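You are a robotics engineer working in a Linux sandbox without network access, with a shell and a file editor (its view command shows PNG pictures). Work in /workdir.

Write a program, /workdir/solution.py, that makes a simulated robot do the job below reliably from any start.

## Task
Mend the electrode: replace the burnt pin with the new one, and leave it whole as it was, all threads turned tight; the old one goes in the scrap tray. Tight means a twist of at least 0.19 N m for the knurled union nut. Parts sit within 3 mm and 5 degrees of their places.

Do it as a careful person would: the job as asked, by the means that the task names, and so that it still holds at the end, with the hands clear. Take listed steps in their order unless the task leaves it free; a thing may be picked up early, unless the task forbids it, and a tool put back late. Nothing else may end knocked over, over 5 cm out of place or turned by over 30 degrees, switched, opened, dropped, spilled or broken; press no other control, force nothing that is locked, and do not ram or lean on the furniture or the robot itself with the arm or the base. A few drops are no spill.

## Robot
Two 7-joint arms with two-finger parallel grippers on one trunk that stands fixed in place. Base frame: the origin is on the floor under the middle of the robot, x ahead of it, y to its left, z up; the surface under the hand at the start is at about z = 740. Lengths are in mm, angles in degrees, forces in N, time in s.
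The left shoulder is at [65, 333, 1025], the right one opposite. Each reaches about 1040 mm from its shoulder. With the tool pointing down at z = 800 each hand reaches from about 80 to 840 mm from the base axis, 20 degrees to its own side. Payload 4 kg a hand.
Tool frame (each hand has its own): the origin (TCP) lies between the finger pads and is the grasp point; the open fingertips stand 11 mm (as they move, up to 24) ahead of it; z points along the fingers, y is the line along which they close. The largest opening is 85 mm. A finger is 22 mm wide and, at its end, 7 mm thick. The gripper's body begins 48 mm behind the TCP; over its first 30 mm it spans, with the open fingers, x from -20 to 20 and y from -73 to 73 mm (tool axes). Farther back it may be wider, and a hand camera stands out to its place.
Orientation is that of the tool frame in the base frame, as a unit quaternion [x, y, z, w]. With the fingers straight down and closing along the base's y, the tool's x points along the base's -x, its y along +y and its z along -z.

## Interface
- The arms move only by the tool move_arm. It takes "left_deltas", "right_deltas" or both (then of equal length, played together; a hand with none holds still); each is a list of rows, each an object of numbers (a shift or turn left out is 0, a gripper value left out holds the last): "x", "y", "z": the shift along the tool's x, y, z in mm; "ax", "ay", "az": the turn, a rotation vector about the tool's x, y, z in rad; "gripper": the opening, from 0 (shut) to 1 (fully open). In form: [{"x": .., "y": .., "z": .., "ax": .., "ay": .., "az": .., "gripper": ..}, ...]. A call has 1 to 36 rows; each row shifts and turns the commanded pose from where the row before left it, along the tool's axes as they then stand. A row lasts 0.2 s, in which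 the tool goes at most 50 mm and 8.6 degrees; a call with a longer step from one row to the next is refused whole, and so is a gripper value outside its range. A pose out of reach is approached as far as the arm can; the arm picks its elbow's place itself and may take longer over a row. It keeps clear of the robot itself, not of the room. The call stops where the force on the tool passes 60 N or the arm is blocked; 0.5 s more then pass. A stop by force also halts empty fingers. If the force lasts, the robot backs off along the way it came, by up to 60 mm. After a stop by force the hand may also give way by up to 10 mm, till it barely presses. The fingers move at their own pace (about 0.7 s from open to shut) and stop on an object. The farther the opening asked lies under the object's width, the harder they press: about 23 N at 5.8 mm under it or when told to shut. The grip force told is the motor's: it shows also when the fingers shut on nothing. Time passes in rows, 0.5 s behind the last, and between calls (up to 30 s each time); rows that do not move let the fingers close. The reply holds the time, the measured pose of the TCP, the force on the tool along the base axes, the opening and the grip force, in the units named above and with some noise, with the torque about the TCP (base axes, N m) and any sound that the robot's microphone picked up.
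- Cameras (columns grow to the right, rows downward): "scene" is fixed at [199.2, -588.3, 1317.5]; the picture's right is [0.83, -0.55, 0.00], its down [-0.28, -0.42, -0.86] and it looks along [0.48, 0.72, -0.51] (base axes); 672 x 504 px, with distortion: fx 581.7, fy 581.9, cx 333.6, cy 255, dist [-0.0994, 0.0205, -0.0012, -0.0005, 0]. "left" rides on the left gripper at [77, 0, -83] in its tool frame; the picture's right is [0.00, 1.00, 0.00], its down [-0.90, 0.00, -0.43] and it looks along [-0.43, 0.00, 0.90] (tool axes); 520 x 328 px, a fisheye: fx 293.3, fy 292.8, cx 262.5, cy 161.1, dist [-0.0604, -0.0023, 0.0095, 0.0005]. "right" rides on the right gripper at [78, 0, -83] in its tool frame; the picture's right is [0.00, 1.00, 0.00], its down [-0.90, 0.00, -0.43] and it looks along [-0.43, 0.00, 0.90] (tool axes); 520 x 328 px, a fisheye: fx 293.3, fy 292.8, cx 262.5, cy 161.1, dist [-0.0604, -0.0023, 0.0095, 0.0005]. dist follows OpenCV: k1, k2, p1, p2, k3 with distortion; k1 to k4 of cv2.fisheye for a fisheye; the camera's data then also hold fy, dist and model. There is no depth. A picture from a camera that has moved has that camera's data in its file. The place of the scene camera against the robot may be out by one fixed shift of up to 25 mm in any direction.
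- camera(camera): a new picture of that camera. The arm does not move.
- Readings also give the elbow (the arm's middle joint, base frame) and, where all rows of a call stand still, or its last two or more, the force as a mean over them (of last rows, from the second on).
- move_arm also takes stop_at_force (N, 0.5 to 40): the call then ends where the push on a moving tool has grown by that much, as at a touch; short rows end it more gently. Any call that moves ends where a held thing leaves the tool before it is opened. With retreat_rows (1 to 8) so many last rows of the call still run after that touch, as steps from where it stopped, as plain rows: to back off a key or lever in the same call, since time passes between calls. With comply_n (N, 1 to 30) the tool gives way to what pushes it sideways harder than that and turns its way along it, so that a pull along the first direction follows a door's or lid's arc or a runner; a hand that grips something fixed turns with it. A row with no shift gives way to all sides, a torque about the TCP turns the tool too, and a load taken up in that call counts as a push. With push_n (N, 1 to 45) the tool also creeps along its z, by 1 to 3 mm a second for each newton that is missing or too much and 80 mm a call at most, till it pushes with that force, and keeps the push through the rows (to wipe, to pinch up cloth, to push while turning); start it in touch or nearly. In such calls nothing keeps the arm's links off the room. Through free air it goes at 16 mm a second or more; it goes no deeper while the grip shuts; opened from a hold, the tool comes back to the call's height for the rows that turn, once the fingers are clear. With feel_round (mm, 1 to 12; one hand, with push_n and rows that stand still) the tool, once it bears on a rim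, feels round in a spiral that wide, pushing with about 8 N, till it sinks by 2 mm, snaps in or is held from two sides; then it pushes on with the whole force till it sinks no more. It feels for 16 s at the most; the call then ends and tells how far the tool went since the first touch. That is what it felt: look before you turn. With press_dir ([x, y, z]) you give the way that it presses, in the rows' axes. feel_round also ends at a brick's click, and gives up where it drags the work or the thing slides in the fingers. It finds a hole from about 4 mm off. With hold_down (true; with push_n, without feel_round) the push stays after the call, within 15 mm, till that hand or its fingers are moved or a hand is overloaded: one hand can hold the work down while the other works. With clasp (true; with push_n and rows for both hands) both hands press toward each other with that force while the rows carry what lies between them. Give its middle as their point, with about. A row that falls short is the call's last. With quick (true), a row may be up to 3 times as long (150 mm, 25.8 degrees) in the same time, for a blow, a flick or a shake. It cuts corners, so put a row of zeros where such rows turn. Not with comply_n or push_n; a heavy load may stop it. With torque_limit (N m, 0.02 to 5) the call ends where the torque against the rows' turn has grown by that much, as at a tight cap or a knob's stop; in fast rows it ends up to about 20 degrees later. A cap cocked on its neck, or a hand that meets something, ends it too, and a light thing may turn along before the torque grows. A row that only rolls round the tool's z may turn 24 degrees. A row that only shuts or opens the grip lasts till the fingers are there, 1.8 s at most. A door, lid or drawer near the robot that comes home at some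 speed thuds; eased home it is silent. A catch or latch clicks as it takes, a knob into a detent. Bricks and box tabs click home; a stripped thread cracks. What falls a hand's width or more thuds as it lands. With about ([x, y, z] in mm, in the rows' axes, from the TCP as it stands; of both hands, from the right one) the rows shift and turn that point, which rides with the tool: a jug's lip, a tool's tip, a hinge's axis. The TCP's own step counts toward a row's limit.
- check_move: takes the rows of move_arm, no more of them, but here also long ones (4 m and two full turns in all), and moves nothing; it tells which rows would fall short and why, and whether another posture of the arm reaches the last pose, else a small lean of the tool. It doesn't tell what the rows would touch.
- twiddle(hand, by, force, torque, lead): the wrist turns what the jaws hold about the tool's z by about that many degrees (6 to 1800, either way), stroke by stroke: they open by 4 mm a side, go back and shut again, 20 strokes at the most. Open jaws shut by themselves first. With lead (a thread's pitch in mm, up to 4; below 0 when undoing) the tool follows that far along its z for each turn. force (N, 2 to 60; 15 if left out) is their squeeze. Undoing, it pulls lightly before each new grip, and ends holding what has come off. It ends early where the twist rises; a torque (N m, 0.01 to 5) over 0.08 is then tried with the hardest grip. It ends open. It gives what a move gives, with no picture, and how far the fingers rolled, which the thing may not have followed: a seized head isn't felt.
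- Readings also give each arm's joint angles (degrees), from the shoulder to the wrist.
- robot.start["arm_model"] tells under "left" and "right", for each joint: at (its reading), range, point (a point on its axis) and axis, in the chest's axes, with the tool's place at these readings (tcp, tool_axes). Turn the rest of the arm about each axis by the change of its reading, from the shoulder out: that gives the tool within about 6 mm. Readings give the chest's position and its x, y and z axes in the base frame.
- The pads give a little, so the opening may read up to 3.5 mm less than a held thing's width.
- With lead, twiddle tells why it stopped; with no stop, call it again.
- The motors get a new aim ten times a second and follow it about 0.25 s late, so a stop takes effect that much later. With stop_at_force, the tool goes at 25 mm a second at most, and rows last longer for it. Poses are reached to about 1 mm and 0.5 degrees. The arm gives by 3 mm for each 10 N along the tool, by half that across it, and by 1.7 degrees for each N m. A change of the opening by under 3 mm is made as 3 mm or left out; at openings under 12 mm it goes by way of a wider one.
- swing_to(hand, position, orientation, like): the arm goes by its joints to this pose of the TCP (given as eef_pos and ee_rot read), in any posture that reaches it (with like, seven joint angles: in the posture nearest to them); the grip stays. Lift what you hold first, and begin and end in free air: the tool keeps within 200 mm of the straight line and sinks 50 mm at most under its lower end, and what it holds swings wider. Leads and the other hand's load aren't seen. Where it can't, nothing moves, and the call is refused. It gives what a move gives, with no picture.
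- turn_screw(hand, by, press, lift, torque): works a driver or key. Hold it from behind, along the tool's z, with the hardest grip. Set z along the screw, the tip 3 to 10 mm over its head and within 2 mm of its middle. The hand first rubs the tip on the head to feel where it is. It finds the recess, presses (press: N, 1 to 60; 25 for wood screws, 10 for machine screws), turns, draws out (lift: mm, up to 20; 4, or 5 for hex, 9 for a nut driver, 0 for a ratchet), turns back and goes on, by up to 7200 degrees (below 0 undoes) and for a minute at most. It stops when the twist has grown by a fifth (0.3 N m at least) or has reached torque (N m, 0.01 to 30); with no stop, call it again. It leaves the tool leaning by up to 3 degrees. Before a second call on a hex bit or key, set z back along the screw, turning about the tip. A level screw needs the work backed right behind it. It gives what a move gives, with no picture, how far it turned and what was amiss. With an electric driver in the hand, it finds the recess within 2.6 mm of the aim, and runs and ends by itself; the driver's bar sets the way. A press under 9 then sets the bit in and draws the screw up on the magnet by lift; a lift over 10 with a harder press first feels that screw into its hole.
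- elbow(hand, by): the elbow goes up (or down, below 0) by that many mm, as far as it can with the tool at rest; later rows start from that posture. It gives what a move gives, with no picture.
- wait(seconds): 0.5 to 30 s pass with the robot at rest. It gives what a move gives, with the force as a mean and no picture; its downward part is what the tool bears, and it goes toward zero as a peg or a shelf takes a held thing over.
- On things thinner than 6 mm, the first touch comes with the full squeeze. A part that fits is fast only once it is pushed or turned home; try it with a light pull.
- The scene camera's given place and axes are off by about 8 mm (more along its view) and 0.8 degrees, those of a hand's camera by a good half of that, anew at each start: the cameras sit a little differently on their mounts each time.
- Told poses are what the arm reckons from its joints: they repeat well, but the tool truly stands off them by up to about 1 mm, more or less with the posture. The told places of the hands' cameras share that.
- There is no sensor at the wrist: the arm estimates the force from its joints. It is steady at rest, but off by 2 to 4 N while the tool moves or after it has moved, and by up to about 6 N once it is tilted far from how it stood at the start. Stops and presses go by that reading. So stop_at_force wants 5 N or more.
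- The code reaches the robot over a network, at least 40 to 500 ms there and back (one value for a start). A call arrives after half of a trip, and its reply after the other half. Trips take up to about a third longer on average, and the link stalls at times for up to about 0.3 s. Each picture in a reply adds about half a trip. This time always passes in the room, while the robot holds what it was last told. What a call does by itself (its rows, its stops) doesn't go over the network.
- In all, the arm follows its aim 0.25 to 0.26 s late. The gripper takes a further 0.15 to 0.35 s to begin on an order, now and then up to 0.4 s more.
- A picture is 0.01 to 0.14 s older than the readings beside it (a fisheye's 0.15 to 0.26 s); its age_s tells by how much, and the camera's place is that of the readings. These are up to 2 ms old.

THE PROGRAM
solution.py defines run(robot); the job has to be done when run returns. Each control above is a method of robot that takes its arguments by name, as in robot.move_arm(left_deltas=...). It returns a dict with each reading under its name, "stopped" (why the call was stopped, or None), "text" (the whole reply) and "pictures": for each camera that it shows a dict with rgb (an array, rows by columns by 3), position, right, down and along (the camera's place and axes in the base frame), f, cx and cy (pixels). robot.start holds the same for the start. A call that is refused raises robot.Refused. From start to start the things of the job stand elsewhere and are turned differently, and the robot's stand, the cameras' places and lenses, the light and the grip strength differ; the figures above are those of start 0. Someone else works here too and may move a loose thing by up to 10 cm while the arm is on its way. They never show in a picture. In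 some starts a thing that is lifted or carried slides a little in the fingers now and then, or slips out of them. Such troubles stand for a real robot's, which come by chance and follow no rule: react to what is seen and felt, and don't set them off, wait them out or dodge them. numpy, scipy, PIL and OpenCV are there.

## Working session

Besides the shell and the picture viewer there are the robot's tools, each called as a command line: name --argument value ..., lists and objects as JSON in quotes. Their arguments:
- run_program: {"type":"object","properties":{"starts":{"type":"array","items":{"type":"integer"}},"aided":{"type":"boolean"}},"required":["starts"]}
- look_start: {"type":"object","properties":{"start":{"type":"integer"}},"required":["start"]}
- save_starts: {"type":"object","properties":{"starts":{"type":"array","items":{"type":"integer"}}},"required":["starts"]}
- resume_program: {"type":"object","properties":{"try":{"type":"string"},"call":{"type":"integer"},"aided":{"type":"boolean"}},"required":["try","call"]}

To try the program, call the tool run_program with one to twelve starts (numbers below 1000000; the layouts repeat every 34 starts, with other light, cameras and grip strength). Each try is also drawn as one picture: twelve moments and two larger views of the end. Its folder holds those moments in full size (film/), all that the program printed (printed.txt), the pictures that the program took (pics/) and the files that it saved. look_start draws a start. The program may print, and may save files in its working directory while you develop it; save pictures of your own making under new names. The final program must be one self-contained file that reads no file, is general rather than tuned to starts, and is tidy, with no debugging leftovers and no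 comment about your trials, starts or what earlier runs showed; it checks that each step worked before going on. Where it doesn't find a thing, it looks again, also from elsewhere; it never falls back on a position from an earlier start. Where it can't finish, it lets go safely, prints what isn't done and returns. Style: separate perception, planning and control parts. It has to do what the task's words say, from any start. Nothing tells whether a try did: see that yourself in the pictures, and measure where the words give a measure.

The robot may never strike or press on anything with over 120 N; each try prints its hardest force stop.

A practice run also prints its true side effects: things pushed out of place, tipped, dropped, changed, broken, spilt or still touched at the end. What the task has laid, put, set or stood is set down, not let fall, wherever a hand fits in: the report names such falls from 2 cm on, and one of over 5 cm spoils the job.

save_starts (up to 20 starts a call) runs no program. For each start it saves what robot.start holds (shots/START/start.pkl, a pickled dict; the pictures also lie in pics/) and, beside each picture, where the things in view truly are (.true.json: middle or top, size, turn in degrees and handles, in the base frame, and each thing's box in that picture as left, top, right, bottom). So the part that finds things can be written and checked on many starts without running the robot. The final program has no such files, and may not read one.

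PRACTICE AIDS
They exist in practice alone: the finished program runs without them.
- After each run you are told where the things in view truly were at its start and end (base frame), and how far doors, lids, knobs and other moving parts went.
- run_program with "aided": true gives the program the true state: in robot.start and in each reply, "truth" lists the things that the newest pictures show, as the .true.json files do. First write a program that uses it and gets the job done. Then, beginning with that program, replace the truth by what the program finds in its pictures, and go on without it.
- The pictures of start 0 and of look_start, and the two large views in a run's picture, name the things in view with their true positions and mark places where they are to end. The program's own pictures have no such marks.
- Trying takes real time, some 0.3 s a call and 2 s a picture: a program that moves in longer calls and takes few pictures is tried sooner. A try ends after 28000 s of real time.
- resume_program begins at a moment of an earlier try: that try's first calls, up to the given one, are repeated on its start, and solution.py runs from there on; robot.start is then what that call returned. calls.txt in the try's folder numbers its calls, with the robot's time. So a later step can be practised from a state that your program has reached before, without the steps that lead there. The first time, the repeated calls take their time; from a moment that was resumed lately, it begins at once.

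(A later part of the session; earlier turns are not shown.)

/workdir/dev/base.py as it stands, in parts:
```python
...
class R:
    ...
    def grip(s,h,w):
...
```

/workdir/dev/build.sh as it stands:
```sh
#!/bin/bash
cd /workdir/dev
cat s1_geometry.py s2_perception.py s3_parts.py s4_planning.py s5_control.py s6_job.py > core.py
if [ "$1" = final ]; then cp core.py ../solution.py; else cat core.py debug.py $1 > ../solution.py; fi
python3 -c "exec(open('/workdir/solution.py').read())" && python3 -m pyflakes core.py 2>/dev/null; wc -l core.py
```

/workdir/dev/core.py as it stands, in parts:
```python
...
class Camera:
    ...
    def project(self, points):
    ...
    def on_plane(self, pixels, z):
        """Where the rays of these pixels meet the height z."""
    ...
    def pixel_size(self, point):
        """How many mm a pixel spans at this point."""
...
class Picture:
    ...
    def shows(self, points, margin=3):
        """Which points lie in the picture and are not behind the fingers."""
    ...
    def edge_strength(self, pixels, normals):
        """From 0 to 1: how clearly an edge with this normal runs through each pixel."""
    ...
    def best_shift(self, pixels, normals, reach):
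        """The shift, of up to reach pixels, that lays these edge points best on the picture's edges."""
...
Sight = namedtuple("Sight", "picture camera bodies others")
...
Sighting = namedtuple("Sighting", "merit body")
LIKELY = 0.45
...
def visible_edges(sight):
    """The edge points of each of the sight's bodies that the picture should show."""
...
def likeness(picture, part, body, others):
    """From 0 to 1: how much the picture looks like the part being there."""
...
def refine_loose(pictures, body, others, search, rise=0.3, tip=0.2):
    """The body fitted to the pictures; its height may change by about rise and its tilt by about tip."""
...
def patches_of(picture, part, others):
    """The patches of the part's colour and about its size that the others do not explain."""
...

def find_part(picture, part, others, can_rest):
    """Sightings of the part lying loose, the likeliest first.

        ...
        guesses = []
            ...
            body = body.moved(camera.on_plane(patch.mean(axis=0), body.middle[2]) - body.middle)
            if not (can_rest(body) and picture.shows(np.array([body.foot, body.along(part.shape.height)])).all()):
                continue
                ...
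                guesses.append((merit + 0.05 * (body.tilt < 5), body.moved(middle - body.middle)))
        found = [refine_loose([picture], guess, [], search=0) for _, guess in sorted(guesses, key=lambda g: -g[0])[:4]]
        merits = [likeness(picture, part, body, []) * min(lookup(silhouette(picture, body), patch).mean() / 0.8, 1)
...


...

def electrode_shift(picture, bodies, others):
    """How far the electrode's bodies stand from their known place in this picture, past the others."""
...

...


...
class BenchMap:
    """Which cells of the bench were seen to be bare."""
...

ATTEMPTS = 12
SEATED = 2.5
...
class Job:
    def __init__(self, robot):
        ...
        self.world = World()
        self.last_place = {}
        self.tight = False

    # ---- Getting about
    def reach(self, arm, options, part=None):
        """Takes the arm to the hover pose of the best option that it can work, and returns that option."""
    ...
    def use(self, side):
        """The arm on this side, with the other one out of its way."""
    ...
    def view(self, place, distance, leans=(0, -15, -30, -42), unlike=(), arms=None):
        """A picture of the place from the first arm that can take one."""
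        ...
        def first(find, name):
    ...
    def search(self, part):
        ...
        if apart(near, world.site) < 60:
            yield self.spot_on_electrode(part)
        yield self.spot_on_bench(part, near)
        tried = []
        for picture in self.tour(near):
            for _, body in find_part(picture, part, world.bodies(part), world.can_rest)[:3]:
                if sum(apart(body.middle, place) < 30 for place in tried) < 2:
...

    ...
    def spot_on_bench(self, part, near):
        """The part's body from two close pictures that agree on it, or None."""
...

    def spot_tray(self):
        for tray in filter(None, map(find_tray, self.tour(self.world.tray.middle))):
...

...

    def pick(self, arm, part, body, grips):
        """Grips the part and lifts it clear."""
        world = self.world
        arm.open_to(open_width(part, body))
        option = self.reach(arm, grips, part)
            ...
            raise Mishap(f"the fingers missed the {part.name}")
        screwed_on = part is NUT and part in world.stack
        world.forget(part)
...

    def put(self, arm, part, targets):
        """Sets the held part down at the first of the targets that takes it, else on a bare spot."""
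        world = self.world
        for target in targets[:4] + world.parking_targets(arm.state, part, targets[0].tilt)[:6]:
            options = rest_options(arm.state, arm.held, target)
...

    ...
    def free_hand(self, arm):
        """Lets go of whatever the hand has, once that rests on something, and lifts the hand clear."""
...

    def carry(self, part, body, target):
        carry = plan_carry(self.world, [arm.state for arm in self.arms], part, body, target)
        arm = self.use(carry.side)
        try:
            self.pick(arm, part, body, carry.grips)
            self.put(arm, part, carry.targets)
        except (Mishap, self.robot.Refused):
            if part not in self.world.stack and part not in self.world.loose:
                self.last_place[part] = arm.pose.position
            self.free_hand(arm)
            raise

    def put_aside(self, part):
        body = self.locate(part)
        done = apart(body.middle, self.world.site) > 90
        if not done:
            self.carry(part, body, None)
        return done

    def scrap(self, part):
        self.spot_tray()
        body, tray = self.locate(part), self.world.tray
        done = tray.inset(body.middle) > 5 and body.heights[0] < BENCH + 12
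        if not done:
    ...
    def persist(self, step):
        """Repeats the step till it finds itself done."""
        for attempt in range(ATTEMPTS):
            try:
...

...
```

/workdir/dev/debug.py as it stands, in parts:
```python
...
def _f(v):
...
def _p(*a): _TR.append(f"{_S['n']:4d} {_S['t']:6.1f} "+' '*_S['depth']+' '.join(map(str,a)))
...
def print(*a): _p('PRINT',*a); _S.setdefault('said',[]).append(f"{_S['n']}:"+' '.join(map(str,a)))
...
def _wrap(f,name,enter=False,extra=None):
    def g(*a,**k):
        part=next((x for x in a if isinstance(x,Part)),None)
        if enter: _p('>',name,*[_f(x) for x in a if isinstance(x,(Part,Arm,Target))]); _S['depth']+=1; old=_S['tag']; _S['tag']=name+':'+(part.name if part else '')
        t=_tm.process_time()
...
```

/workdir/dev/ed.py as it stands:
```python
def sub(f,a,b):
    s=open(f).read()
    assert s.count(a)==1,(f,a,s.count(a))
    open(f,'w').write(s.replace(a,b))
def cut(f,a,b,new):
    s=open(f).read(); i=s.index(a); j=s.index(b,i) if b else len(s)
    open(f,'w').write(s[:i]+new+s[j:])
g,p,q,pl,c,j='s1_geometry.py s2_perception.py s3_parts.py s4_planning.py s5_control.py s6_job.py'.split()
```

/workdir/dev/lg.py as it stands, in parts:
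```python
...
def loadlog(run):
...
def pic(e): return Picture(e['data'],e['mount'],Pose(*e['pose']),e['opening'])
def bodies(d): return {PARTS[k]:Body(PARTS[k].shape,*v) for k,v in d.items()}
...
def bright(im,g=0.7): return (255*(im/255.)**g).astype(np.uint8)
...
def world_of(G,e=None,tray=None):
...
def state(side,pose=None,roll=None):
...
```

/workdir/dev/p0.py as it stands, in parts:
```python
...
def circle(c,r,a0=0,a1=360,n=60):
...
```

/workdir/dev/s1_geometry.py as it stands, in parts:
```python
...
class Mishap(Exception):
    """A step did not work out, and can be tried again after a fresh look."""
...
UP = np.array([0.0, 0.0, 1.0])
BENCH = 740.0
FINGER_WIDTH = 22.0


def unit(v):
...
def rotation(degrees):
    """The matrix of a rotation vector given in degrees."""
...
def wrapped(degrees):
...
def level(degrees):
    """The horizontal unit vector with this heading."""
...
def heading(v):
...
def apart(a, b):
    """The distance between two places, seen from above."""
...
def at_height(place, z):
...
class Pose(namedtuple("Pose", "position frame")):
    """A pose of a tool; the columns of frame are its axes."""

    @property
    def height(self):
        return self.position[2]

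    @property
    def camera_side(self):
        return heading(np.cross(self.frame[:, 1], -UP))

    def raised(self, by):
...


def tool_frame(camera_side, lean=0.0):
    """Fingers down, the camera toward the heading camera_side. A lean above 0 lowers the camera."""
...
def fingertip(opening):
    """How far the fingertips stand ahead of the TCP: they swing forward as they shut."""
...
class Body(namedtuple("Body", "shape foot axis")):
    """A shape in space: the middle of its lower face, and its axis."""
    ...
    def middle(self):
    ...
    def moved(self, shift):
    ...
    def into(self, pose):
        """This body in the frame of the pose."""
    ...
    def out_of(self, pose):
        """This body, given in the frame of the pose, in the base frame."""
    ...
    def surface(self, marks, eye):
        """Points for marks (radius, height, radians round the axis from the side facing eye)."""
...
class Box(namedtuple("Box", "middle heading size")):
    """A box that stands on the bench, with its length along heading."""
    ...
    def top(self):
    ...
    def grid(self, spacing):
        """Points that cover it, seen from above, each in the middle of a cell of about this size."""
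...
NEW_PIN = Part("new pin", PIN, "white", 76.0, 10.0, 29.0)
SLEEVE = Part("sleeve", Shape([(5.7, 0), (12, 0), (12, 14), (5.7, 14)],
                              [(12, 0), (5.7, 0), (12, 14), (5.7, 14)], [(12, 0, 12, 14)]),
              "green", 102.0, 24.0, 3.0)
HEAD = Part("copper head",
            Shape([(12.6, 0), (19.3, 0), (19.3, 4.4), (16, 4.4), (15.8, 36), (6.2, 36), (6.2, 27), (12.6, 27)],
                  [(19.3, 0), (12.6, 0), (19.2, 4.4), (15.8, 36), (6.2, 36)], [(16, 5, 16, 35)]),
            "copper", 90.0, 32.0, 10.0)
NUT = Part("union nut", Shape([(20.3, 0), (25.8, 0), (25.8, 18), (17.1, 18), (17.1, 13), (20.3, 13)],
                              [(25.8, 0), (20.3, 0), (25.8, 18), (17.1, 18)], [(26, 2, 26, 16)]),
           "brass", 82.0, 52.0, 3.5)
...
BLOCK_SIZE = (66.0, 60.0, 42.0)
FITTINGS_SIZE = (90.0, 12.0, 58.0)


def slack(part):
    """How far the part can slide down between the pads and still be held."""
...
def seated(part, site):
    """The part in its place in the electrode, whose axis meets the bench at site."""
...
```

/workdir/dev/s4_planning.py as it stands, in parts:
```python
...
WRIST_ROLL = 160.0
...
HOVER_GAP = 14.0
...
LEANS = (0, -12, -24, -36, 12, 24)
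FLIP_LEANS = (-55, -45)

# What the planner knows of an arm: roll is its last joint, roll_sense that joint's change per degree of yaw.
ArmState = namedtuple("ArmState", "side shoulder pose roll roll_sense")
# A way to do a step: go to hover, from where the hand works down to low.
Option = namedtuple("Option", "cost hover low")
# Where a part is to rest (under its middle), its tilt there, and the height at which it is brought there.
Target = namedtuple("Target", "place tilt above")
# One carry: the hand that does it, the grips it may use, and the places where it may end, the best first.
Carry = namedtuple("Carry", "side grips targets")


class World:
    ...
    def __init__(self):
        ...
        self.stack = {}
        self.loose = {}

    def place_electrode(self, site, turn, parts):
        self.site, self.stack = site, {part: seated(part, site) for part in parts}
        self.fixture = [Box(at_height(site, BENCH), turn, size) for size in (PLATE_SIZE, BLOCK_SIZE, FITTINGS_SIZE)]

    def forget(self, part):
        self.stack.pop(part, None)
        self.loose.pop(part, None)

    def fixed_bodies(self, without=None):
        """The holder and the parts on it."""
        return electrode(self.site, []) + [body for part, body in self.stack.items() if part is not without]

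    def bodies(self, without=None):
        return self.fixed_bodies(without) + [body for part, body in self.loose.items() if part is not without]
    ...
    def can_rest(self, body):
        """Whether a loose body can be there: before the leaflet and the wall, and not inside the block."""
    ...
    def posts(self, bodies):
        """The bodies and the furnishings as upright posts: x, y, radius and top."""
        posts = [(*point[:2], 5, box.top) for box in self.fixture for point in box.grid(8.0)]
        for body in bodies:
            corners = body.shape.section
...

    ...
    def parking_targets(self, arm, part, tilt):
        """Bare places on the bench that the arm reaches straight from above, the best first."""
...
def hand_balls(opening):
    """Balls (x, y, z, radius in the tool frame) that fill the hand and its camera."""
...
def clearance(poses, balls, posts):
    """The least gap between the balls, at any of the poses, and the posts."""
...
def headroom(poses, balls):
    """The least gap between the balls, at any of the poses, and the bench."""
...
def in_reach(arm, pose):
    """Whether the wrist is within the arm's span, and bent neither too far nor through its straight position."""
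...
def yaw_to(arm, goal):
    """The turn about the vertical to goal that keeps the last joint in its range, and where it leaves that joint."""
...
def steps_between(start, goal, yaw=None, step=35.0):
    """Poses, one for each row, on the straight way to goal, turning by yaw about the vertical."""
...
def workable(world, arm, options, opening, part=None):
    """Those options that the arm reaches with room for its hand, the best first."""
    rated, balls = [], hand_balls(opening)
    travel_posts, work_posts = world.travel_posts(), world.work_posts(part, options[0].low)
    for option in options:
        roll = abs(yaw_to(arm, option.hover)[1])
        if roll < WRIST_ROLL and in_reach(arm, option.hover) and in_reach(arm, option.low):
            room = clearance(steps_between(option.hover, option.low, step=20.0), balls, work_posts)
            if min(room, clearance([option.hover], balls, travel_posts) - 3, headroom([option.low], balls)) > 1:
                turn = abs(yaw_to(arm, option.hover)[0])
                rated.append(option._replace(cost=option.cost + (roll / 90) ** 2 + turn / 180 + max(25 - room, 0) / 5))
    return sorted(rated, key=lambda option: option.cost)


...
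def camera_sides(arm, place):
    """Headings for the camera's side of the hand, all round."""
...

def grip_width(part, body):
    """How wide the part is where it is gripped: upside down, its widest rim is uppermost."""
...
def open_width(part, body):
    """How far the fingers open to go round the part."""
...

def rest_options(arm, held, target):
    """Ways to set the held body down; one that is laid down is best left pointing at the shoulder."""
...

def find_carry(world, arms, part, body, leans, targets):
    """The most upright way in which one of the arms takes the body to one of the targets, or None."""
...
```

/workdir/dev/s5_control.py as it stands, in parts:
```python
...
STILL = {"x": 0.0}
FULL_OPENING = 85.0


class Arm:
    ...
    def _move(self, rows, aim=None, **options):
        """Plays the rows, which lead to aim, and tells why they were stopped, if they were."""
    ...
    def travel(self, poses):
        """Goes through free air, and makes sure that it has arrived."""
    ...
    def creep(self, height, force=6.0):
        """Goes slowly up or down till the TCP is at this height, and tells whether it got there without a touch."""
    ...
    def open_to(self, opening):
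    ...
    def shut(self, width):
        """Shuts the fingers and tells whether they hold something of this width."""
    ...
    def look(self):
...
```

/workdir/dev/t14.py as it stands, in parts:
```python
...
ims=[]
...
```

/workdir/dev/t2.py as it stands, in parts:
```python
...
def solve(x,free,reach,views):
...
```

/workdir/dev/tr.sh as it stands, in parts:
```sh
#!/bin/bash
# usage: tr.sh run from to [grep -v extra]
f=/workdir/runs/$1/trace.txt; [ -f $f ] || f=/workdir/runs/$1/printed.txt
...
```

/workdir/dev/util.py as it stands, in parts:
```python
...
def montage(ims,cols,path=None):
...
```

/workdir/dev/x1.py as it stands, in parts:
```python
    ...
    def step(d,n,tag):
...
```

View /workdir/runs/013_start1/film.png

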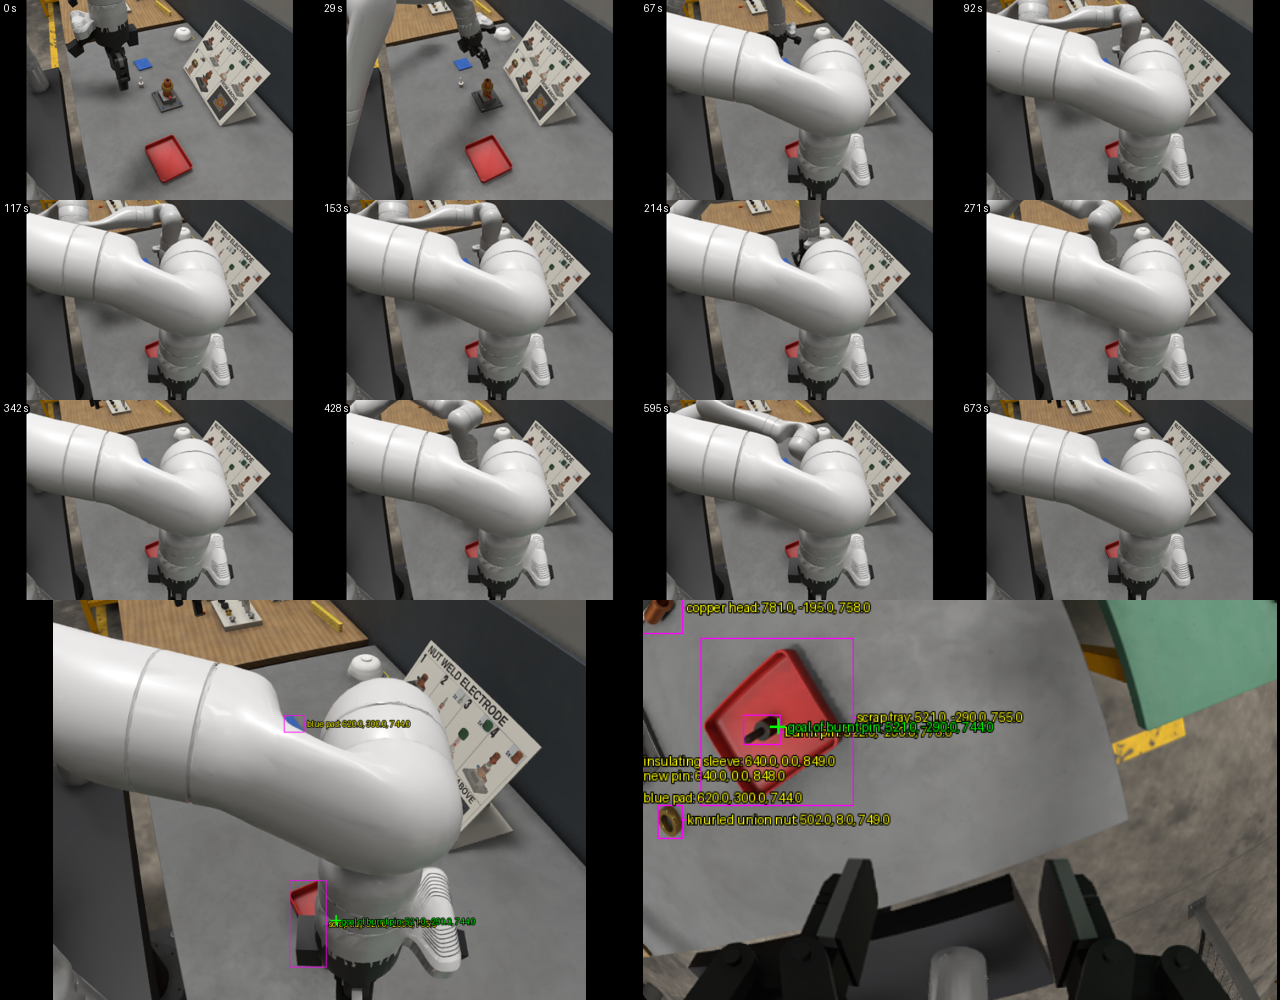

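```bash
cd /workdir/dev; ./tr.sh 013_start6 311 360 | head -50; echo; ./tr.sh 013_start1 270 300 | head -30; python3 - <<'EOF'
from lg import *
G=loadlog('013_start1'); y=BenchMap().points[0,:,1]
print([(int(a),int(b)) for a,b in zip(y[::8],G['back'][::8])])
EOF
```

```text
 311 622.3 = creep True p=[591.9,36,964.5] F=[-0.2,0.6,1.3] T=-0.09 w=56.1 j7=31.7 
 311 622.3 PRINT Trying again,because DROP r head.
 311 622.3 > locate copper head
 313 624.2 = reach O(low=[591.9,36,910] side=-69 lean=-0) left j=[12,52,-39,59,31,77,22] 
 314 624.2 = find_part [(0.74,B(mid=[567.8,-42.9,757.8] tilt=96.0 hd=81)) (0.73,B(mid=[567.8,-43,757.8] tilt=96.0 hd=81))] [('r head',[568,-42,758],96,175.0)]
 316 628.3 = reach O(low=[567.8,-42.9,877.8] side=-117 lean=-0) left j=[19,59,-47,54,40,79,59] 
 317 628.3 = confirm_loose (0.69,B(mid=[567.9,-42.4,757.8] tilt=96.0 hd=81)) [('r head',[568,-42,758],96,175.0)]
 317 628.3 = plan_carry Carry(left O(low=[568.3,-39.5,773.2] side=-99 lean=-0) -> ([520,90,740],90,812.00)) 
 317 628.3 > pick left copper head
 320 632.4 = reach O(low=[568.3,-39.5,773.2] side=-99 lean=-0) left j=[19,62,-43,59,39,71,40] 
 323 637.8 | move_arm stopped in row 16 (left hand): the force on the tool changed by as much as was asked; the commanded pose now lies on the row's line,as far along as the tool got
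 323 637.8 = creep False p=[568.2,-39.6,778.8] F=[-1.4,-1,1.4] T=-0.09 w=50.2 j7=39.9 
 323 637.8 ! pick Mishap the fingers missed the copper head
 323 637.8 > free_hand left
 325 646.5 = creep True p=[568.2,-39.7,931] F=[-0.2,-1.7,0.9] T=-0.10 w=68.6 j7=45.4 
 325 646.5 PRINT Trying again,because the fingers missed the copper head.
 325 646.5 > withdraw
 325 646.5 > free_hand left
 327 648.9 = creep True p=[568,-39.9,931] F=[-0.4,-1.7,0.7] T=-0.10 w=84.8 j7=45.4 
 330 655.4 = swing None p=[440.2,503,1044.8] F=[-2.4,-0.4,0.5] T=-0.05 w=84.8 j7=0.1 
 330 655.4 > locate copper head
 332 660.2 = reach O(low=[567.9,-42.4,910] side=-17 lean=-0) left j=[30,51,-15,52,12,77,-25] 
 333 660.2 = find_part [(0.73,B(mid=[567.9,-42.1,757.8] tilt=96.0 hd=81))] [('r head',[568,-42,758],96,175.0)]
 335 666.0 = reach O(low=[567.9,-42.1,877.8] side=-137 lean=-0) left j=[21,57,-39,55,33,76,83] 
 336 666.0 = confirm_loose (0.74,B(mid=[567.6,-42.3,757.8] tilt=95.9 hd=81)) [('r head',[568,-42,758],96,175.0)]
 336 666.0 = plan_carry Carry(left O(low=[568,-39.4,773.2] side=-99 lean=-0) -> ([520,90,740],90,812.00)) 
 336 666.0 > pick left copper head
 339 671.0 = reach O(low=[568,-39.4,773.2] side=-99 lean=-0) left j=[23,59,-30,59,27,68,47] 
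 342 676.6 | move_arm stopped in row 17 (left hand): the force on the tool changed by as much as was asked; the commanded pose now lies on the row's line,as far along as the tool got
 342 676.6 = creep False p=[568.4,-39.6,778.7] F=[-0.5,-0.5,0.8] T=-0.09 w=50.2 j7=45.5 
 342 676.6 ! pick Mishap the fingers missed the copper head
 342 676.6 > free_hand left
 344 685.1 = creep True p=[567.7,-39.3,930.2] F=[-0.2,-1,-2.6] T=-0.08 w=68.0 j7=49.7 
 344 685.1 PRINT Trying again,because the fingers missed the copper head.
 344 685.1 > locate copper head
 346 687.0 = reach O(low=[567.6,-42.3,910] side=-77 lean=-0) left j=[25,53,-27,52,21,78,29] 
 347 687.0 = find_part [(0.78,B(mid=[567.6,-42,757.8] tilt=96.0 hd=82))] [('r head',[568,-42,758],96,175.0)]
 349 692.6 = reach O(low=[567.6,-42,877.8] side=43 lean=-0) left j=[35,51,-1,56,1,71,-80] 
 350 692.6 = confirm_loose (0.77,B(mid=[567.8,-42.2,757.8] tilt=96.0 hd=82)) [('r head',[568,-42,758],96,175.0)]
 350 692.6 ! plan_carry Mishap no hand can take the copper head from where it is
 350 692.6 PRINT Trying again,because no hand can take the copper head from where it is.
 350 692.6 > withdraw
 350 692.6 > free_hand left
 352 698.0 = creep True p=[567.1,-41,930.6] F=[-0.6,0.2,-0.4] T=-0.05 w=84.8 j7=-80.0 
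 355 703.8 = swing None p=[440,503.4,1044.7] F=[-1,-1.2,0.5] T=-0.05 w=84.8 j7=0.4 
 355 703.8 > locate copper head
 357 708.6 = reach O(low=[567.8,-42.2,910] side=-17 lean=-0) left j=[30,51,-14,52,11,77,-25] 
 358 708.6 = find_part [(0.65,B(mid=[569.9,-41.4,757.8] tilt=96.0 hd=86))] [('r head',[568,-42,758],96,175.0)]
 360 714.6 = reach O(low=[569.9,-41.4,877.8] side=-156 lean=-0) left j=[19,58,-43,55,37,77,100] 

 270 503.2 = creep True p=[734.2,-193.3,929.4] F=[0,-1.3,-2.7] T=-0.36 w=56.0 j7=-63.7 
 270 503.2 PRINT Trying again,because DROP r head.
 270 503.2 > locate copper head
 273 507.7 = swing None p=[438.2,-502.6,1044.7] F=[1.1,-1.5,-3.3] T=-0.18 w=56.0 j7=0.8 
 275 513.1 = reach O(low=[662.6,-170.2,889.9] side=-18 lean=-30) left j=[41,55,-8,54,28,45,-42] 
 276 513.1 = find_part [(0.66,B(mid=[780.3,-195,757.7] tilt=96.0 hd=90)) (0.65,B(mid=[780.3,-195,757.7] tilt=96.0 hd=90))] [('r head',[781,-195,758],96,173.0)]
 278 516.6 = reach O(low=[747.1,-145.1,861.7] side=-56 lean=-30) left j=[19,72,-47,33,37,55,15] 
 279 516.6 = confirm_loose (0.66,B(mid=[781.7,-195,757.8] tilt=96.0 hd=90)) [('r head',[781,-195,758],96,173.0)]
 279 516.6 ! plan_carry Mishap no hand can take the copper head from where it is
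 279 516.6 PRINT Trying again,because no hand can take the copper head from where it is.
 279 516.6 > withdraw
 279 516.6 > free_hand left
 281 522.4 = creep True p=[747.1,-144.9,930.8] F=[0,-0.7,-0.3] T=-0.23 w=59.5 j7=17.4 
 284 529.8 = swing None p=[440.7,503,1044.8] F=[-2.7,-0.4,-0.7] T=0.03 w=59.5 j7=0.6 
 284 529.8 > locate copper head
 286 535.2 = reach O(low=[709.7,-173.9,889.9] side=-16 lean=-30) left j=[40,62,-8,38,24,53,-36] 
 287 535.2 = find_part [(0.73,B(mid=[780.7,-195.4,757.7] tilt=96.0 hd=91)) (0.73,B(mid=[780.7,-195.4,757.7] tilt=96.0 hd=91))] [('r head',[781,-195,758],96,173.0)]
 289 539.5 = reach O(low=[736.2,-128.5,846.9] side=-56 lean=-42) left j=[10,66,-41,61,30,24,14] 
 290 539.5 = confirm_loose (0.74,B(mid=[781,-195.4,757.8] tilt=96.1 hd=91)) [('r head',[781,-195,758],96,173.0)]
 290 539.5 ! plan_carry Mishap no hand can take the copper head from where it is
 290 539.5 PRINT Trying again,because no hand can take the copper head from where it is.
 290 539.5 > locate copper head
 292 541.7 = reach O(low=[739.5,-133,889.9] side=-56 lean=-30) left j=[20,65,-34,38,21,52,19] 
 293 541.7 = find_part [(0.68,B(mid=[781.7,-194.9,757.8] tilt=96.0 hd=91)) (0.68,B(mid=[781.9,-194.9,757.8] tilt=96.0 hd=91))] [('r head',[781,-195,758],96,173.0)]
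 295 546.3 = reach O(low=[701.6,-200,846.9] side=4 lean=-42) left j=[56,69,18,38,22,50,-68] 
 296 546.3 = confirm_loose (0.68,B(mid=[781.9,-194.7,757.8] tilt=95.9 hd=92)) [('r head',[781,-195,758],96,173.0)]
 296 546.3 ! plan_carry Mishap no hand can take the copper head from where it is
 296 546.3 PRINT Trying again,because no hand can take the copper head from where it is.
 296 546.3 > withdraw
 296 546.3 > free_hand left
[(-750, 710), (-710, 710), (-670, 715), (-630, 1070), (-590, 1050), (-550, 1045), (-510, 1065), (-470, 1060), (-430, 1065), (-390, 1065), (-350, 1065), (-310, 1065), (-270, 925), (-230, 815), (-190, 800), (-150, 800), (-110, 805), (-70, 805), (-30, 810), (10, 805), (50, 815), (90, 815), (130, 815), (170, 825), (210, 1050), (250, 1050), (290, 1050), (330, 1050), (370, 1045), (410, 1045), (450, 925), (490, 920), (530, 920), (570, 1035), (610, 1055), (650, 730), (690, 710), (730, 710)]
```

```bash
cd /workdir/dev; python3 - <<'EOF'
from lg import *
G=loadlog('013_start6'); ims=[]
for i in (47,48):
    e=G['pics'][i]; p=pic(e)
    x,y=np.meshgrid(np.arange(-100,100,0.4),np.arange(-100,100,0.4))
    pts=np.stack([G['site'][0]-y,G['site'][1]-x,np.full_like(x,756)],-1)
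    px=p.camera.project(pts).astype(np.float32)
    im=cv2.remap(bright(e['data']['rgb'],0.55),px,None,cv2.INTER_CUBIC)
    for k in range(0,500,50):
        cv2.line(im,(k,0),(k,8),(255,255,0)); cv2.line(im,(0,k),(8,k),(255,255,0))
    for a in(-1,1):
        for b in(-1,1): cv2.circle(im,(int(250+a*52/0.4),int(250+b*42/0.4)),15,(0,255,0),1)
    ims.append(im)
montage(ims,2,'../pics/a.png')
EOF
```

```text
(no output)
```

View /workdir/pics/a.png

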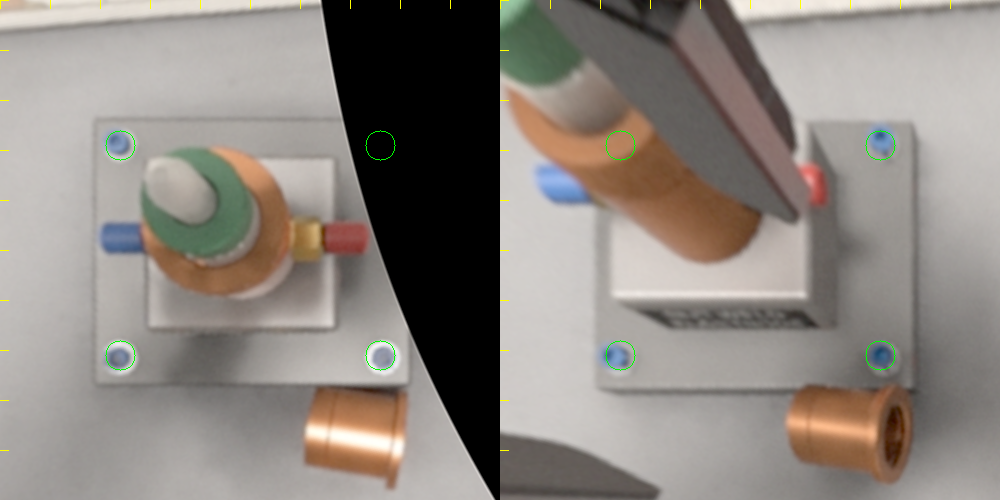

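```bash
cd /workdir/dev; mkdir -p old2; cp s*.py debug.py old2/; cat > /tmp/e.py <<'EOF'
from ed import *
sub(g,"FITTINGS_SIZE = (90.0, 12.0, 58.0)\n","FITTINGS_SIZE = (100.0, 12.0, 58.0)\nSCREW_SIZE = (10.0, 10.0, 18.0)\nSCREW_OFFSET = (52.0, 42.0)\n")
sub(g,'''    @property
    def heights(self):''','''    @property
    def lying(self):
        return not (self.upright or self.inverted)

    @property
    def heights(self):''')
sub(pl,'''FLIP_LEANS = (-55, -45)
''','''FLIP_LEANS = (-55, -45)

# How the fingers go round a body: by its ends or by its sides, with what share of their full depth,
# how far off their middle line, and with how much of their opening to spare.
Style = namedtuple("Style", "endwise depth offset spare")
FIRM = Style(False, 1.0, 0, 18)
CRAMPED = [Style(True, 1.0, 0, 18)] + [Style(endwise, 0.5, offset, 10)
                                       for offset in (0, -6, 6) for endwise in (True, False)]
''')
sub(pl,'''# One carry: the hand that does it, the grips it may use, and the places where it may end, the best first.
Carry = namedtuple("Carry", "side grips targets")
''','''# One carry: its hand, the hand's lean and grip, the ways to that grip and the places to end at, the best first.
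Carry = namedtuple("Carry", "side lean grip options targets")
''')
sub(pl,'''        self.loose = {}

    def place''','''        self.loose = {}
        self.touches = []

    def place''')
sub(pl,'''FITTINGS_SIZE)]

''','''FITTINGS_SIZE)]
        for along, across in product(*[(-offset, offset) for offset in SCREW_OFFSET]):
            self.fixture.append(Box(site + along * level(turn) + across * level(turn + 90), turn, SCREW_SIZE))

    def note_touch(self, pose, opening):
        """Keeps posts under both fingertips, one of which has met something that was not known."""
        for side in (-1, 1):
            x, y, z = pose.position + pose.frame @ [0, side * (opening / 2 + 3.5), fingertip(opening)]
            self.touches.append((x, y, 5, z))

''')
sub(pl,'''        posts = [(*point[:2], 5, box.top) for box in self.fixture for point in box.grid(8.0)]
''','''        posts = self.touches + [(*point[:2], 5, box.top) for box in self.fixture for point in box.grid(8.0)]
''')
cut(pl,"def grip_width(part, body):","def rest_options(",'''class Grip(namedtuple("Grip", "part body style")):
    """A way to take a part that rests as body."""

    @property
    def width(self):
        """What lies between the pads; upside down, a part has its widest rim uppermost."""
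        if self.style.endwise:
            return self.part.shape.height
        return 2 * self.part.shape.radius if self.body.inverted else self.part.width

    @property
    def opening(self):
        bulk = 2 * self.part.shape.radius - 8 if self.style is FIRM else 0
        return min(max(self.width, bulk) + self.style.spare, FULL_OPENING)

    def sides(self, arm, lean):
        """The headings of the camera's side with which the pads lie flat against the body."""
        body = self.body
        if self.style.endwise:
            return [heading(body.axis) - 90, heading(body.axis) + 90] if abs(body.tilt - 90) < 15 else []
        if abs(body.tilt - 90) > 84:
            return camera_sides(arm, body.foot)
        return [heading(-body.axis)] + ([] if body.lying and lean in FLIP_LEANS else [heading(body.axis)])

    def pose(self, frame):
        """The pose with this frame in which the pads cover the body's axis and keep off what it rests on."""
        part, body, style = self
        corner, length = FINGER_WIDTH / 2 * abs(frame[2, 0]), part.shape.height
        if body.lying:
            tips = body.along(length / 2 if style.endwise else part.hold + FINGER_WIDTH / 2 * abs(frame[:, 0] @ body.axis))
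            tips = at_height(tips, max(tips[2] - 8 * style.depth, body.heights[0] + 2.5 + corner))
        else:
            full = length - part.hold - corner if body.upright else min(12.0, length - 3.5 - corner)
            tips = body.along(length - full * style.depth if body.upright else full * style.depth)
            tips = tips - 15 * style.depth * frame[2, 2] * at_height(frame[:, 2], 0)
        aside = style.offset * unit(at_height(frame[:, 0], 0))
        return Pose(tips + aside - fingertip(self.width) * frame[:, 2], frame)


def grip_options(world, arm, grip, lean):
    """Ways to the grip with this lean, each from a hover pose that is over the part and would lift it clear."""
    part, body, options = grip.part, grip.body, []
    around = world.top(part) if apart(body.middle, world.site) < 45 else body.heights[0] + 15
    lift = around + slack(part) + 6 - body.heights[0]
    for side in grip.sides(arm, lean):
        low = grip.pose(tool_frame(side, lean))
        tips = low.height + fingertip(0) * low.frame[2, 2] - FINGER_WIDTH / 2 * abs(low.frame[2, 0])
        options.append(Option(0.0, low.raised(max(max(around, body.heights[1]) + HOVER_GAP - tips, lift)), low))
    return options


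def pinched(body, pose):
    """The body in the tool frame once the pads have shut on it and so centred and squared it."""
    local = body.into(pose)
    axis = unit(local.axis * ([0, 1, 0] if abs(local.axis[1]) > 0.7 else [1, 0, 1]))
    return Body(body.shape, local.middle * [1, 0, 1] - axis * body.shape.height / 2, axis)


def lean_for(held, tilt):
    """The least lean of the tool that gives the held body this tilt; one held by its ends needs none."""
    if held.axis[1]:
        return 0.0
    upright = np.degrees(np.arctan2(-held.axis[0], -held.axis[2]))
    return min(wrapped(upright - tilt), wrapped(upright + tilt), key=abs)


def rest_option(held, target, side):
    """Setting the held body down at the target, with the camera toward side."""
    frame = tool_frame(side, lean_for(held, target.tilt))
    body = held.out_of(Pose(np.zeros(3), frame))
    low = Pose(target.place - at_height(body.middle, body.heights[0]), frame)
    return Option(0.0, low.raised(target.above - target.place[2]), low)


''')
cut(pl,"def find_carry(",None,'''def carries(world, arms, grip, leans, targets):
    """The ways in which one of the arms takes the gripped part to one of the targets, the most upright first."""
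    for lean, arm in product(leans, arms):
        options = workable(world, arm, grip_options(world, arm, grip, lean), grip.opening, grip.part)
        if options:
            held = pinched(grip.body, options[0].low)
            good = [target for target in targets
                    if workable(world, arm, rest_options(arm, held, target), grip.opening, grip.part)]
            if good:
                yield Carry(arm.side, lean, grip, options, good)


def plan_carries(world, arms, part, body, target):
    """Ways to carry a part on, the best first: to target if one hand can do that, else to a handier place.

    arms come in their order of preference; without a target the part is put aside."""
    firm, tilt = Grip(part, body, FIRM), 0 if body.upright else 90 if body.lying else 180
    if target is not None and target.tilt == tilt:
        yield from carries(world, arms, firm, LEANS[:1] if part is NUT else LEANS, [target])
    if tilt:
        yield from carries(world, arms, firm, FLIP_LEANS, world.parking_targets(arms[0], part, tilt - 90))
    parking = world.parking_targets(arms[0], part, tilt)
    for style in [FIRM] + CRAMPED:
        yield from carries(world, arms, Grip(part, body, style), LEANS, parking)


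''')
sub(pl,'''    rated, balls = [], hand_balls(opening)
    travel_posts, work_posts = world.travel_posts(), world.work_posts(part, options[0].low)
    for option in options:
        roll = abs(yaw_to(arm, option.hover)[1])
        if roll < WRIST_ROLL and in_reach(arm, option.hover) and in_reach(arm, option.low):
            room = clearance(steps_between(option.hover, option.low, step=20.0), balls, work_posts)
            if min(room, clearance([option.hover], balls, travel_posts) - 3, headroom([option.low], balls)) > 1:
                turn = abs(yaw_to(arm, option.hover)[0])
                rated.append(option._replace(cost=option.cost + (roll / 90) ** 2 + turn / 180 + max(25 - room, 0) / 5))
''','''    options = [option for option in options if abs(yaw_to(arm, option.hover)[1]) < WRIST_ROLL
               and in_reach(arm, option.hover) and in_reach(arm, option.low)]
    if not options:
        return []
    rated, balls = [], hand_balls(opening)
    travel_posts, work_posts = world.travel_posts(), world.work_posts(part, options[0].low)
    for option in options:
        room = clearance(steps_between(option.hover, option.low, step=20.0), balls, work_posts)
        if min(room, clearance([option.hover], balls, travel_posts) - 3, headroom([option.low], balls)) > 1:
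            turn, roll = yaw_to(arm, option.hover)
            rated.append(option._replace(cost=option.cost + (roll / 90) ** 2 + abs(turn) / 180 + max(25 - room, 0) / 5))
''')
sub(c,"FULL_OPENING = 85.0\n","")
sub(g,"FINGER_WIDTH = 22.0\n","FINGER_WIDTH = 22.0\nFULL_OPENING = 85.0\n")
cut(j,"    def pick(self,","        screwed_on =",'''    def pick(self, arm, grip, options):
        """Grips the part and lifts it clear."""
        world, (part, body, _) = self.world, grip
        arm.open_to(grip.opening)
        option = self.reach(arm, options, part)
        if part in world.loose:
            picture, others = arm.look(), world.bodies(part)
            body = refine_loose([picture], body, others, search=4)
            if likeness(picture, part, body, others) < LIKELY:
                raise Mishap(f"the {part.name} is no longer where it was")
        low = grip._replace(body=body).pose(option.low.frame)
        arm.travel(steps_between(arm.aim, low.raised(option.hover.height - low.height)))
        arm.creep(low.height)
        if arm.pose.height - low.height > SEATED:
            world.note_touch(arm.pose, arm.opening)
            raise Mishap(f"the fingers met something on their way to the {part.name}")
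        if not arm.shut(grip.width):
            raise Mishap(f"the fingers missed the {part.name}")
''')
sub(j,'''    def put(self, arm, part, targets):
        """Sets the held part down at the first of the targets that takes it, else on a bare spot."""
        world = self.world
''','''    def put(self, arm, grip, targets):
        """Sets the held part down at the first of the targets that takes it, else on a bare spot."""
        world, part = self.world, grip.part
''')
sub(j,"arm.open_to(open_width(part, body))","arm.open_to(grip.opening)")
cut(j,"    def carry(self,","    def put_aside",'''    def carry(self, part, body, target):
        """Carries the part on in the best way that has not failed twice in this step."""
        world = self.world
        for carry in plan_carries(world, [arm.state for arm in self.arms], part, body, target):
            way = carry.side, carry.lean, carry.grip.style
            if self.failed_ways.count(way) < 2:
                break
        else:
            self.failed_ways, world.touches = [], []
            raise Mishap(f"no hand can take the {part.name} from where it is")
        arm = self.use(carry.side)
        try:
            self.pick(arm, carry.grip, carry.options)
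            self.put(arm, carry.grip, carry.targets)
        except (Mishap, self.robot.Refused):
            if part in world.stack or part in world.loose:
                self.failed_ways.append(way)
            else:
                self.last_place[part] = arm.pose.position
            self.free_hand(arm)
            raise

''')
sub(j,"        self.last_place = {}\n","        self.last_place = {}\n        self.failed_ways = []\n")
sub(j,'''        for attempt in range(ATTEMPTS):''','''        self.failed_ways, self.world.touches = [], []
        for attempt in range(ATTEMPTS):''')
sub(j,"ATTEMPTS = 12","ATTEMPTS = 16")
sub('debug.py',"""    if isinstance(v,Carry): return f"Carry({v.side} {_f(v.grips[0])} -> {_f(v.targets[0])})\"""","""    if isinstance(v,Grip): return f"{v.part.name} {tuple(v.style)}\"""")
sub('debug.py',"part=next((x for x in a if isinstance(x,Part)),None)","part=next((x if isinstance(x,Part) else x.part for x in a if isinstance(x,(Part,Grip))),None)")
sub('debug.py',"isinstance(x,(Part,Arm,Target))","isinstance(x,(Part,Arm,Target,Grip))")
EOF
PYTHONPATH=. python3 /tmp/e.py; ./build.sh
cat > t17.py <<'EOF'
# planner coverage: parts lying / standing against obstacles
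from lg import *
import sys,time,collections
def touching(w,part,tilt,start,direction,hd):
    """slide a resting body from start along direction till it touches a post"""
    posts=w.posts(w.fixed_bodies(part))
    shape=part.shape
    ax={0:UP,180:-UP,90:unit(level(hd)-(0.105 if part is HEAD else 0)*UP)}[tilt]
    b=Body(shape,np.zeros(3),ax); b=b.moved(at_height(start-b.middle,start[2]-b.heights[0]))
    marks=np.array([(r,z,phi) for (r0,z0),(r1,z1) in zip(shape.section,np.roll(shape.section,-1,0)) for s in (0,.33,.66) for r,z in[(r0+s*(r1-r0),z0+s*(z1-z0))] for phi in np.arange(16)*np.pi/8])
    for k in range(200):
        pts=b.surface(marks,np.array([300.,900,0]))+direction
        near=posts[np.linalg.norm(posts[:,:2]-b.middle[:2],axis=1)<80]
        hit=(np.linalg.norm(pts[:,None,:2]-near[:,:2],axis=-1)<near[:,2]-1)&(pts[:,None,2]<near[:,3]-1)
        if hit.any(): return b if k else None
        b=b.moved(direction)
    return None
rng=np.random.default_rng(1); C=collections.Counter(); T=[]
for run in sys.argv[1:]:
    G=loadlog(run); w=world_of(G); arms=sorted([state('left'),state('right')],key=lambda a:apart(a.shoulder,w.site))
    for k in range(40):
        part=[HEAD,HEAD,SLEEVE,NEW_PIN,NUT][k%5]; tilt=rng.choice([90,90,0,180] if part in(HEAD,NUT) else [90,90,0])
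        order=[NEW_PIN,SLEEVE,HEAD,NUT]; w.stack={p:seated(p,w.site) for p in order[:order.index(part)]}; w.loose={}
        kind=rng.choice(['plate','leaflet','tray','intray','onplate'])
        a=rng.uniform(0,360) if rng.random()<.3 else rng.choice([0,90,180,270])
        if kind=='plate': st=w.site+110*level(a)+rng.uniform(-50,50)*level(a+90); d=-level(a); st[2]=BENCH
        if kind=='onplate': st=w.site+62*level(a)+rng.uniform(-30,30)*level(a+90); d=-level(a); st[2]=BENCH+10
        if kind=='leaflet': st=w.site+[100,rng.choice([-1,1])*rng.uniform(100,200),0]; d=level(0); a=0; st[2]=BENCH
        if kind=='tray': a+=w.tray.heading; st=w.tray.middle+140*level(a); d=-level(a)
        if kind=='intray': a+=w.tray.heading; st=w.tray.middle+4*UP; d=level(a)
        b=touching(w,part,tilt,st,d,a+rng.choice([-90,90])+rng.normal(0,8))
        if b is None: continue
        w.loose={part:b}; t=time.time()
        c=next(plan_carries(w,arms,part,b,Target(seated(part,w.site).foot,0,900)),None); T.append(time.time()-t)
        C[kind,None if c is None else ([FIRM]+CRAMPED).index(c.grip.style)]+=1
        if c is None: print(run,kind,part.name,tilt,(b.middle-w.site).round(),b.middle.round(),round(heading(b.axis)))
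print(sorted(C.items(),key=str),np.mean(T),max(T))
EOF
python3 t17.py 014_start3 014_start0 014_start12 014_start14 014_start16 014_start19 | sed 's/np.str_//g'
```

```text
1678 core.py
014_start3 leaflet copper head 90 [ 253. -161.   18.] [ 943. -113.  758.] 95
014_start3 onplate union nut 180 [56. 24. 19.] [746.  72. 759.] -180
014_start3 onplate copper head 90 [50. 25. 28.] [740.  74. 768.] 89
014_start3 tray sleeve 0 [ 105. -378.    7.] [ 796. -329.  747.] 0
014_start3 onplate copper head 180 [46. -6. 28.] [736.  43. 768.] -180
014_start3 onplate sleeve 90 [ 44. -19.  22.] [734.  30. 762.] 103
014_start3 onplate copper head 90 [50. 15. 28.] [740.  64. 768.] 89
014_start12 tray new pin 90 [  15. -362.   13.] [ 707. -411.  752.] 85
014_start12 onplate copper head 90 [ 51. -29.  28.] [742. -78. 768.] -85
014_start12 onplate sleeve 0 [42. 13. 18.] [733. -36. 757.] 0
014_start14 plate copper head 90 [ 68. -17.  17.] [ 707. -116.  758.] 86
014_start14 plate sleeve 90 [61. 73. 12.] [700. -26. 752.] -47
014_start14 onplate union nut 180 [57. -1. 19.] [ 696. -100.  759.] -180
014_start16 plate sleeve 0 [ 68. -22.   7.] [758. 127. 747.] 0
014_start16 leaflet union nut 90 [ 246. -158.   26.] [936.  -8. 766.] 80
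014_start16 tray sleeve 90 [  75. -287.   12.] [ 765. -138.  752.] -74
014_start16 leaflet sleeve 90 [ 197. -148.   12.] [887.   2. 752.] -83
014_start19 leaflet sleeve 0 [ 206. -196.    8.] [ 847. -146.  747.] 0
014_start19 leaflet copper head 90 [ 127. -174.   19.] [ 768. -123.  758.] 98
014_start19 leaflet copper head 90 [ 165. -193.   19.] [ 806. -143.  758.] -78
[((('intray'), 0), 23), ((('intray'), 1), 16), ((('intray'), 2), 1), ((('intray'), 4), 1), ((('intray'), 5), 4), ((('intray'), 6), 1), ((('leaflet'), 0), 6), ((('leaflet'), 1), 7), ((('leaflet'), 2), 2), ((('leaflet'), 4), 5), ((('leaflet'), 5), 3), ((('leaflet'), None), 6), ((('onplate'), 0), 11), ((('onplate'), 1), 8), ((('onplate'), 2), 2), ((('onplate'), 3), 2), ((('onplate'), 5), 3), ((('onplate'), 6), 1), ((('onplate'), None), 8), ((('plate'), 0), 14), ((('plate'), 1), 19), ((('plate'), 5), 1), ((('plate'), 6), 1), ((('plate'), None), 3), ((('tray'), 0), 16), ((('tray'), 1), 21), ((('tray'), 3), 1), ((('tray'), 4), 2), ((('tray'), 6), 1), ((('tray'), 7), 2), ((('tray'), None), 3)] 0.6672614370424723 2.247659683227539
```

```bash
cd /workdir/dev; cat > /tmp/e.py <<'EOF'
from ed import *
sub(q,'''def find_part(picture, part, others, can_rest):''','''def best_match(picture, body, others):
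    """How well the body's edges match the picture's within 16 mm of where they lie, and its middle's pixel then."""
    edges, pixel = visible_edges(Sight(picture, picture.camera, [body], others))[0], picture.camera.project(body.middle)
    if len(edges.pixels) < 9:
        return 0.0, pixel
    shift = picture.best_shift(edges.pixels, edges.normals, min(16 / picture.camera.pixel_size(body.middle), 24))
    return picture.edge_strength(edges.pixels + shift, edges.normals).mean(), pixel + shift


def find_part(picture, part, others, can_rest):''')
cut(q,"            if not (can_rest(body) and picture.shows","        found = [refine_loose([picture], guess",'''            if can_rest(body) and picture.shows(np.array([body.foot, body.along(part.shape.height)])).all():
                merit, pixel = best_match(picture, body, [])
                middle = camera.on_plane(pixel, body.middle[2])
                guesses.append((merit + 0.05 * (body.tilt < 5), body.moved(middle - body.middle)))
''')
sub(q,'''def electrode_shift(''','''def meeting(pictures, pixels):
    """The point nearest to the rays of one pixel in each picture, and how far it lies off them."""
    eyes = np.array([picture.camera.eye for picture in pictures])[..., None]
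    rays = np.array([picture.camera.rays(pixel) for picture, pixel in zip(pictures, pixels)])
    across = np.eye(3) - rays[:, None] * rays[..., None]
    point = np.linalg.solve(across.sum(axis=0), (across @ eyes).sum(axis=0))
    return point[:, 0], np.linalg.norm(across @ (point - eyes), axis=1).max()


def find_askew(pictures, part, others):
    """A sighting of the part at any height and tilt, from pictures taken from two sides."""
    axes = [rotation(tilt * level(turn)) @ UP for tilt in range(0, 181, 18)
            for turn in np.linspace(0, 360, 1 + int(19 * np.sin(np.radians(tilt))), endpoint=False)]
    sightings = [Sighting(0.0, None)]
    for patches in product(*(list(patches_of(picture, part, others))[:4] for picture in pictures)):
        middle, miss = meeting(pictures, [patch.mean(axis=0) for patch in patches])
        if miss > 8 or not BENCH - 10 < middle[2] < BENCH + 170:
            continue
        guesses = []
        for axis in axes:
            body = Body(part.shape, middle - axis * part.shape.height / 2, axis)
            merits, pixels = zip(*(best_match(picture, body, others) for picture in pictures))
            place, miss = meeting(pictures, pixels)
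            guesses.append(Sighting(np.mean(merits) - 0.02 * miss, body.moved(place - middle)))
        for _, body in sorted(guesses, key=merit_of)[-6:]:
            for _ in range(2):
                body = refine_loose(pictures, body, others, search=0, rise=5, tip=12)
            sightings.append(Sighting(min(likeness(picture, part, body, others) for picture in pictures), body))
    return max(sightings, key=merit_of)


def electrode_shift(''')
sub(j,'''        yield self.spot_on_bench(part, near)
        tried = []''','''        yield self.spot_on_bench(part, near)
        if apart(near, world.site) < 130:
            yield self.spot_askew(part, world.site)
        tried = []''')
sub(j,'''        yield self.spot_on_electrode(part)

    def spot_on_electrode''','''        yield self.spot_on_electrode(part)
        for place in (world.site, world.tray.middle, near):
            yield self.spot_askew(part, place)

    def spot_on_electrode''')
sub(j,'''    def spot_tray(self):''','''    def spot_askew(self, part, near):
        """The part's body if pictures from all round the place show it perched or leaning there, or None."""
        world, pictures = self.world, []
        for _ in range(4):
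            pictures.append(self.view(at_height(near, BENCH + 70), 140, unlike=[p.camera.eye for p in pictures]))
            for earlier in pictures[:-1]:
                merit, body = find_askew([earlier, pictures[-1]], part, world.bodies(part))
                if merit > LIKELY and world.can_rest(body):
                    world.forget(part)
                    world.loose[part] = body
                    return body
        return None

    def spot_tray(self):''')
EOF
PYTHONPATH=. python3 /tmp/e.py
cat > askew.py <<'EOF'


# ---- development only: lets parts go near the electrode, and photographs where they end
_rng=np.random.default_rng()
_put=Job.put
def _put2(self,arm,grip,targets):
    w=self.world; part=grip.part
    if _S.get('drops',0)<7 and _rng.random()<0.7 and arm.held.out_of(arm.pose).upright:
        r=_rng.choice([3,6,10,16,24,34,45]); place=w.site+r*level(_rng.uniform(80,280))
        t=Target(at_height(place,w.top(part)+slack(part)+5),0,w.top(part)+slack(part)+6)
        o=rest_options(arm.state,arm.held,t)
        if workable(w,arm.state,o,arm.opening,None):
            self.reach(arm,o); _S['drops']=_S.get('drops',0)+1
            arm.open_to(arm.opening+8); arm._move([STILL]*5); _p('DROP',part.name,r)
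            arm.creep(BENCH+200,force=15); ps=[]; old=_S['tag']; _S['tag']='data:'+part.name
            for k in range(4): ps.append(self.view(w.site+70*UP,140,unlike=[p.camera.eye for p in ps]))
            _S['tag']=old
            self.last_place[part]=w.site
            raise _Dropped(f'DROP {part.name[-6:]}')
    return _put(self,arm,grip,targets)
class _Dropped(Mishap): pass
Job.put=_put2
_carry=Job.carry
def _carry2(self,part,body,target):
    try: _carry(self,part,body,target)
    except _Dropped: self.last_place[part]=self.world.site; raise
Job.carry=_carry2
EOF
./build.sh askew.py
```

```text
1731 core.py
```

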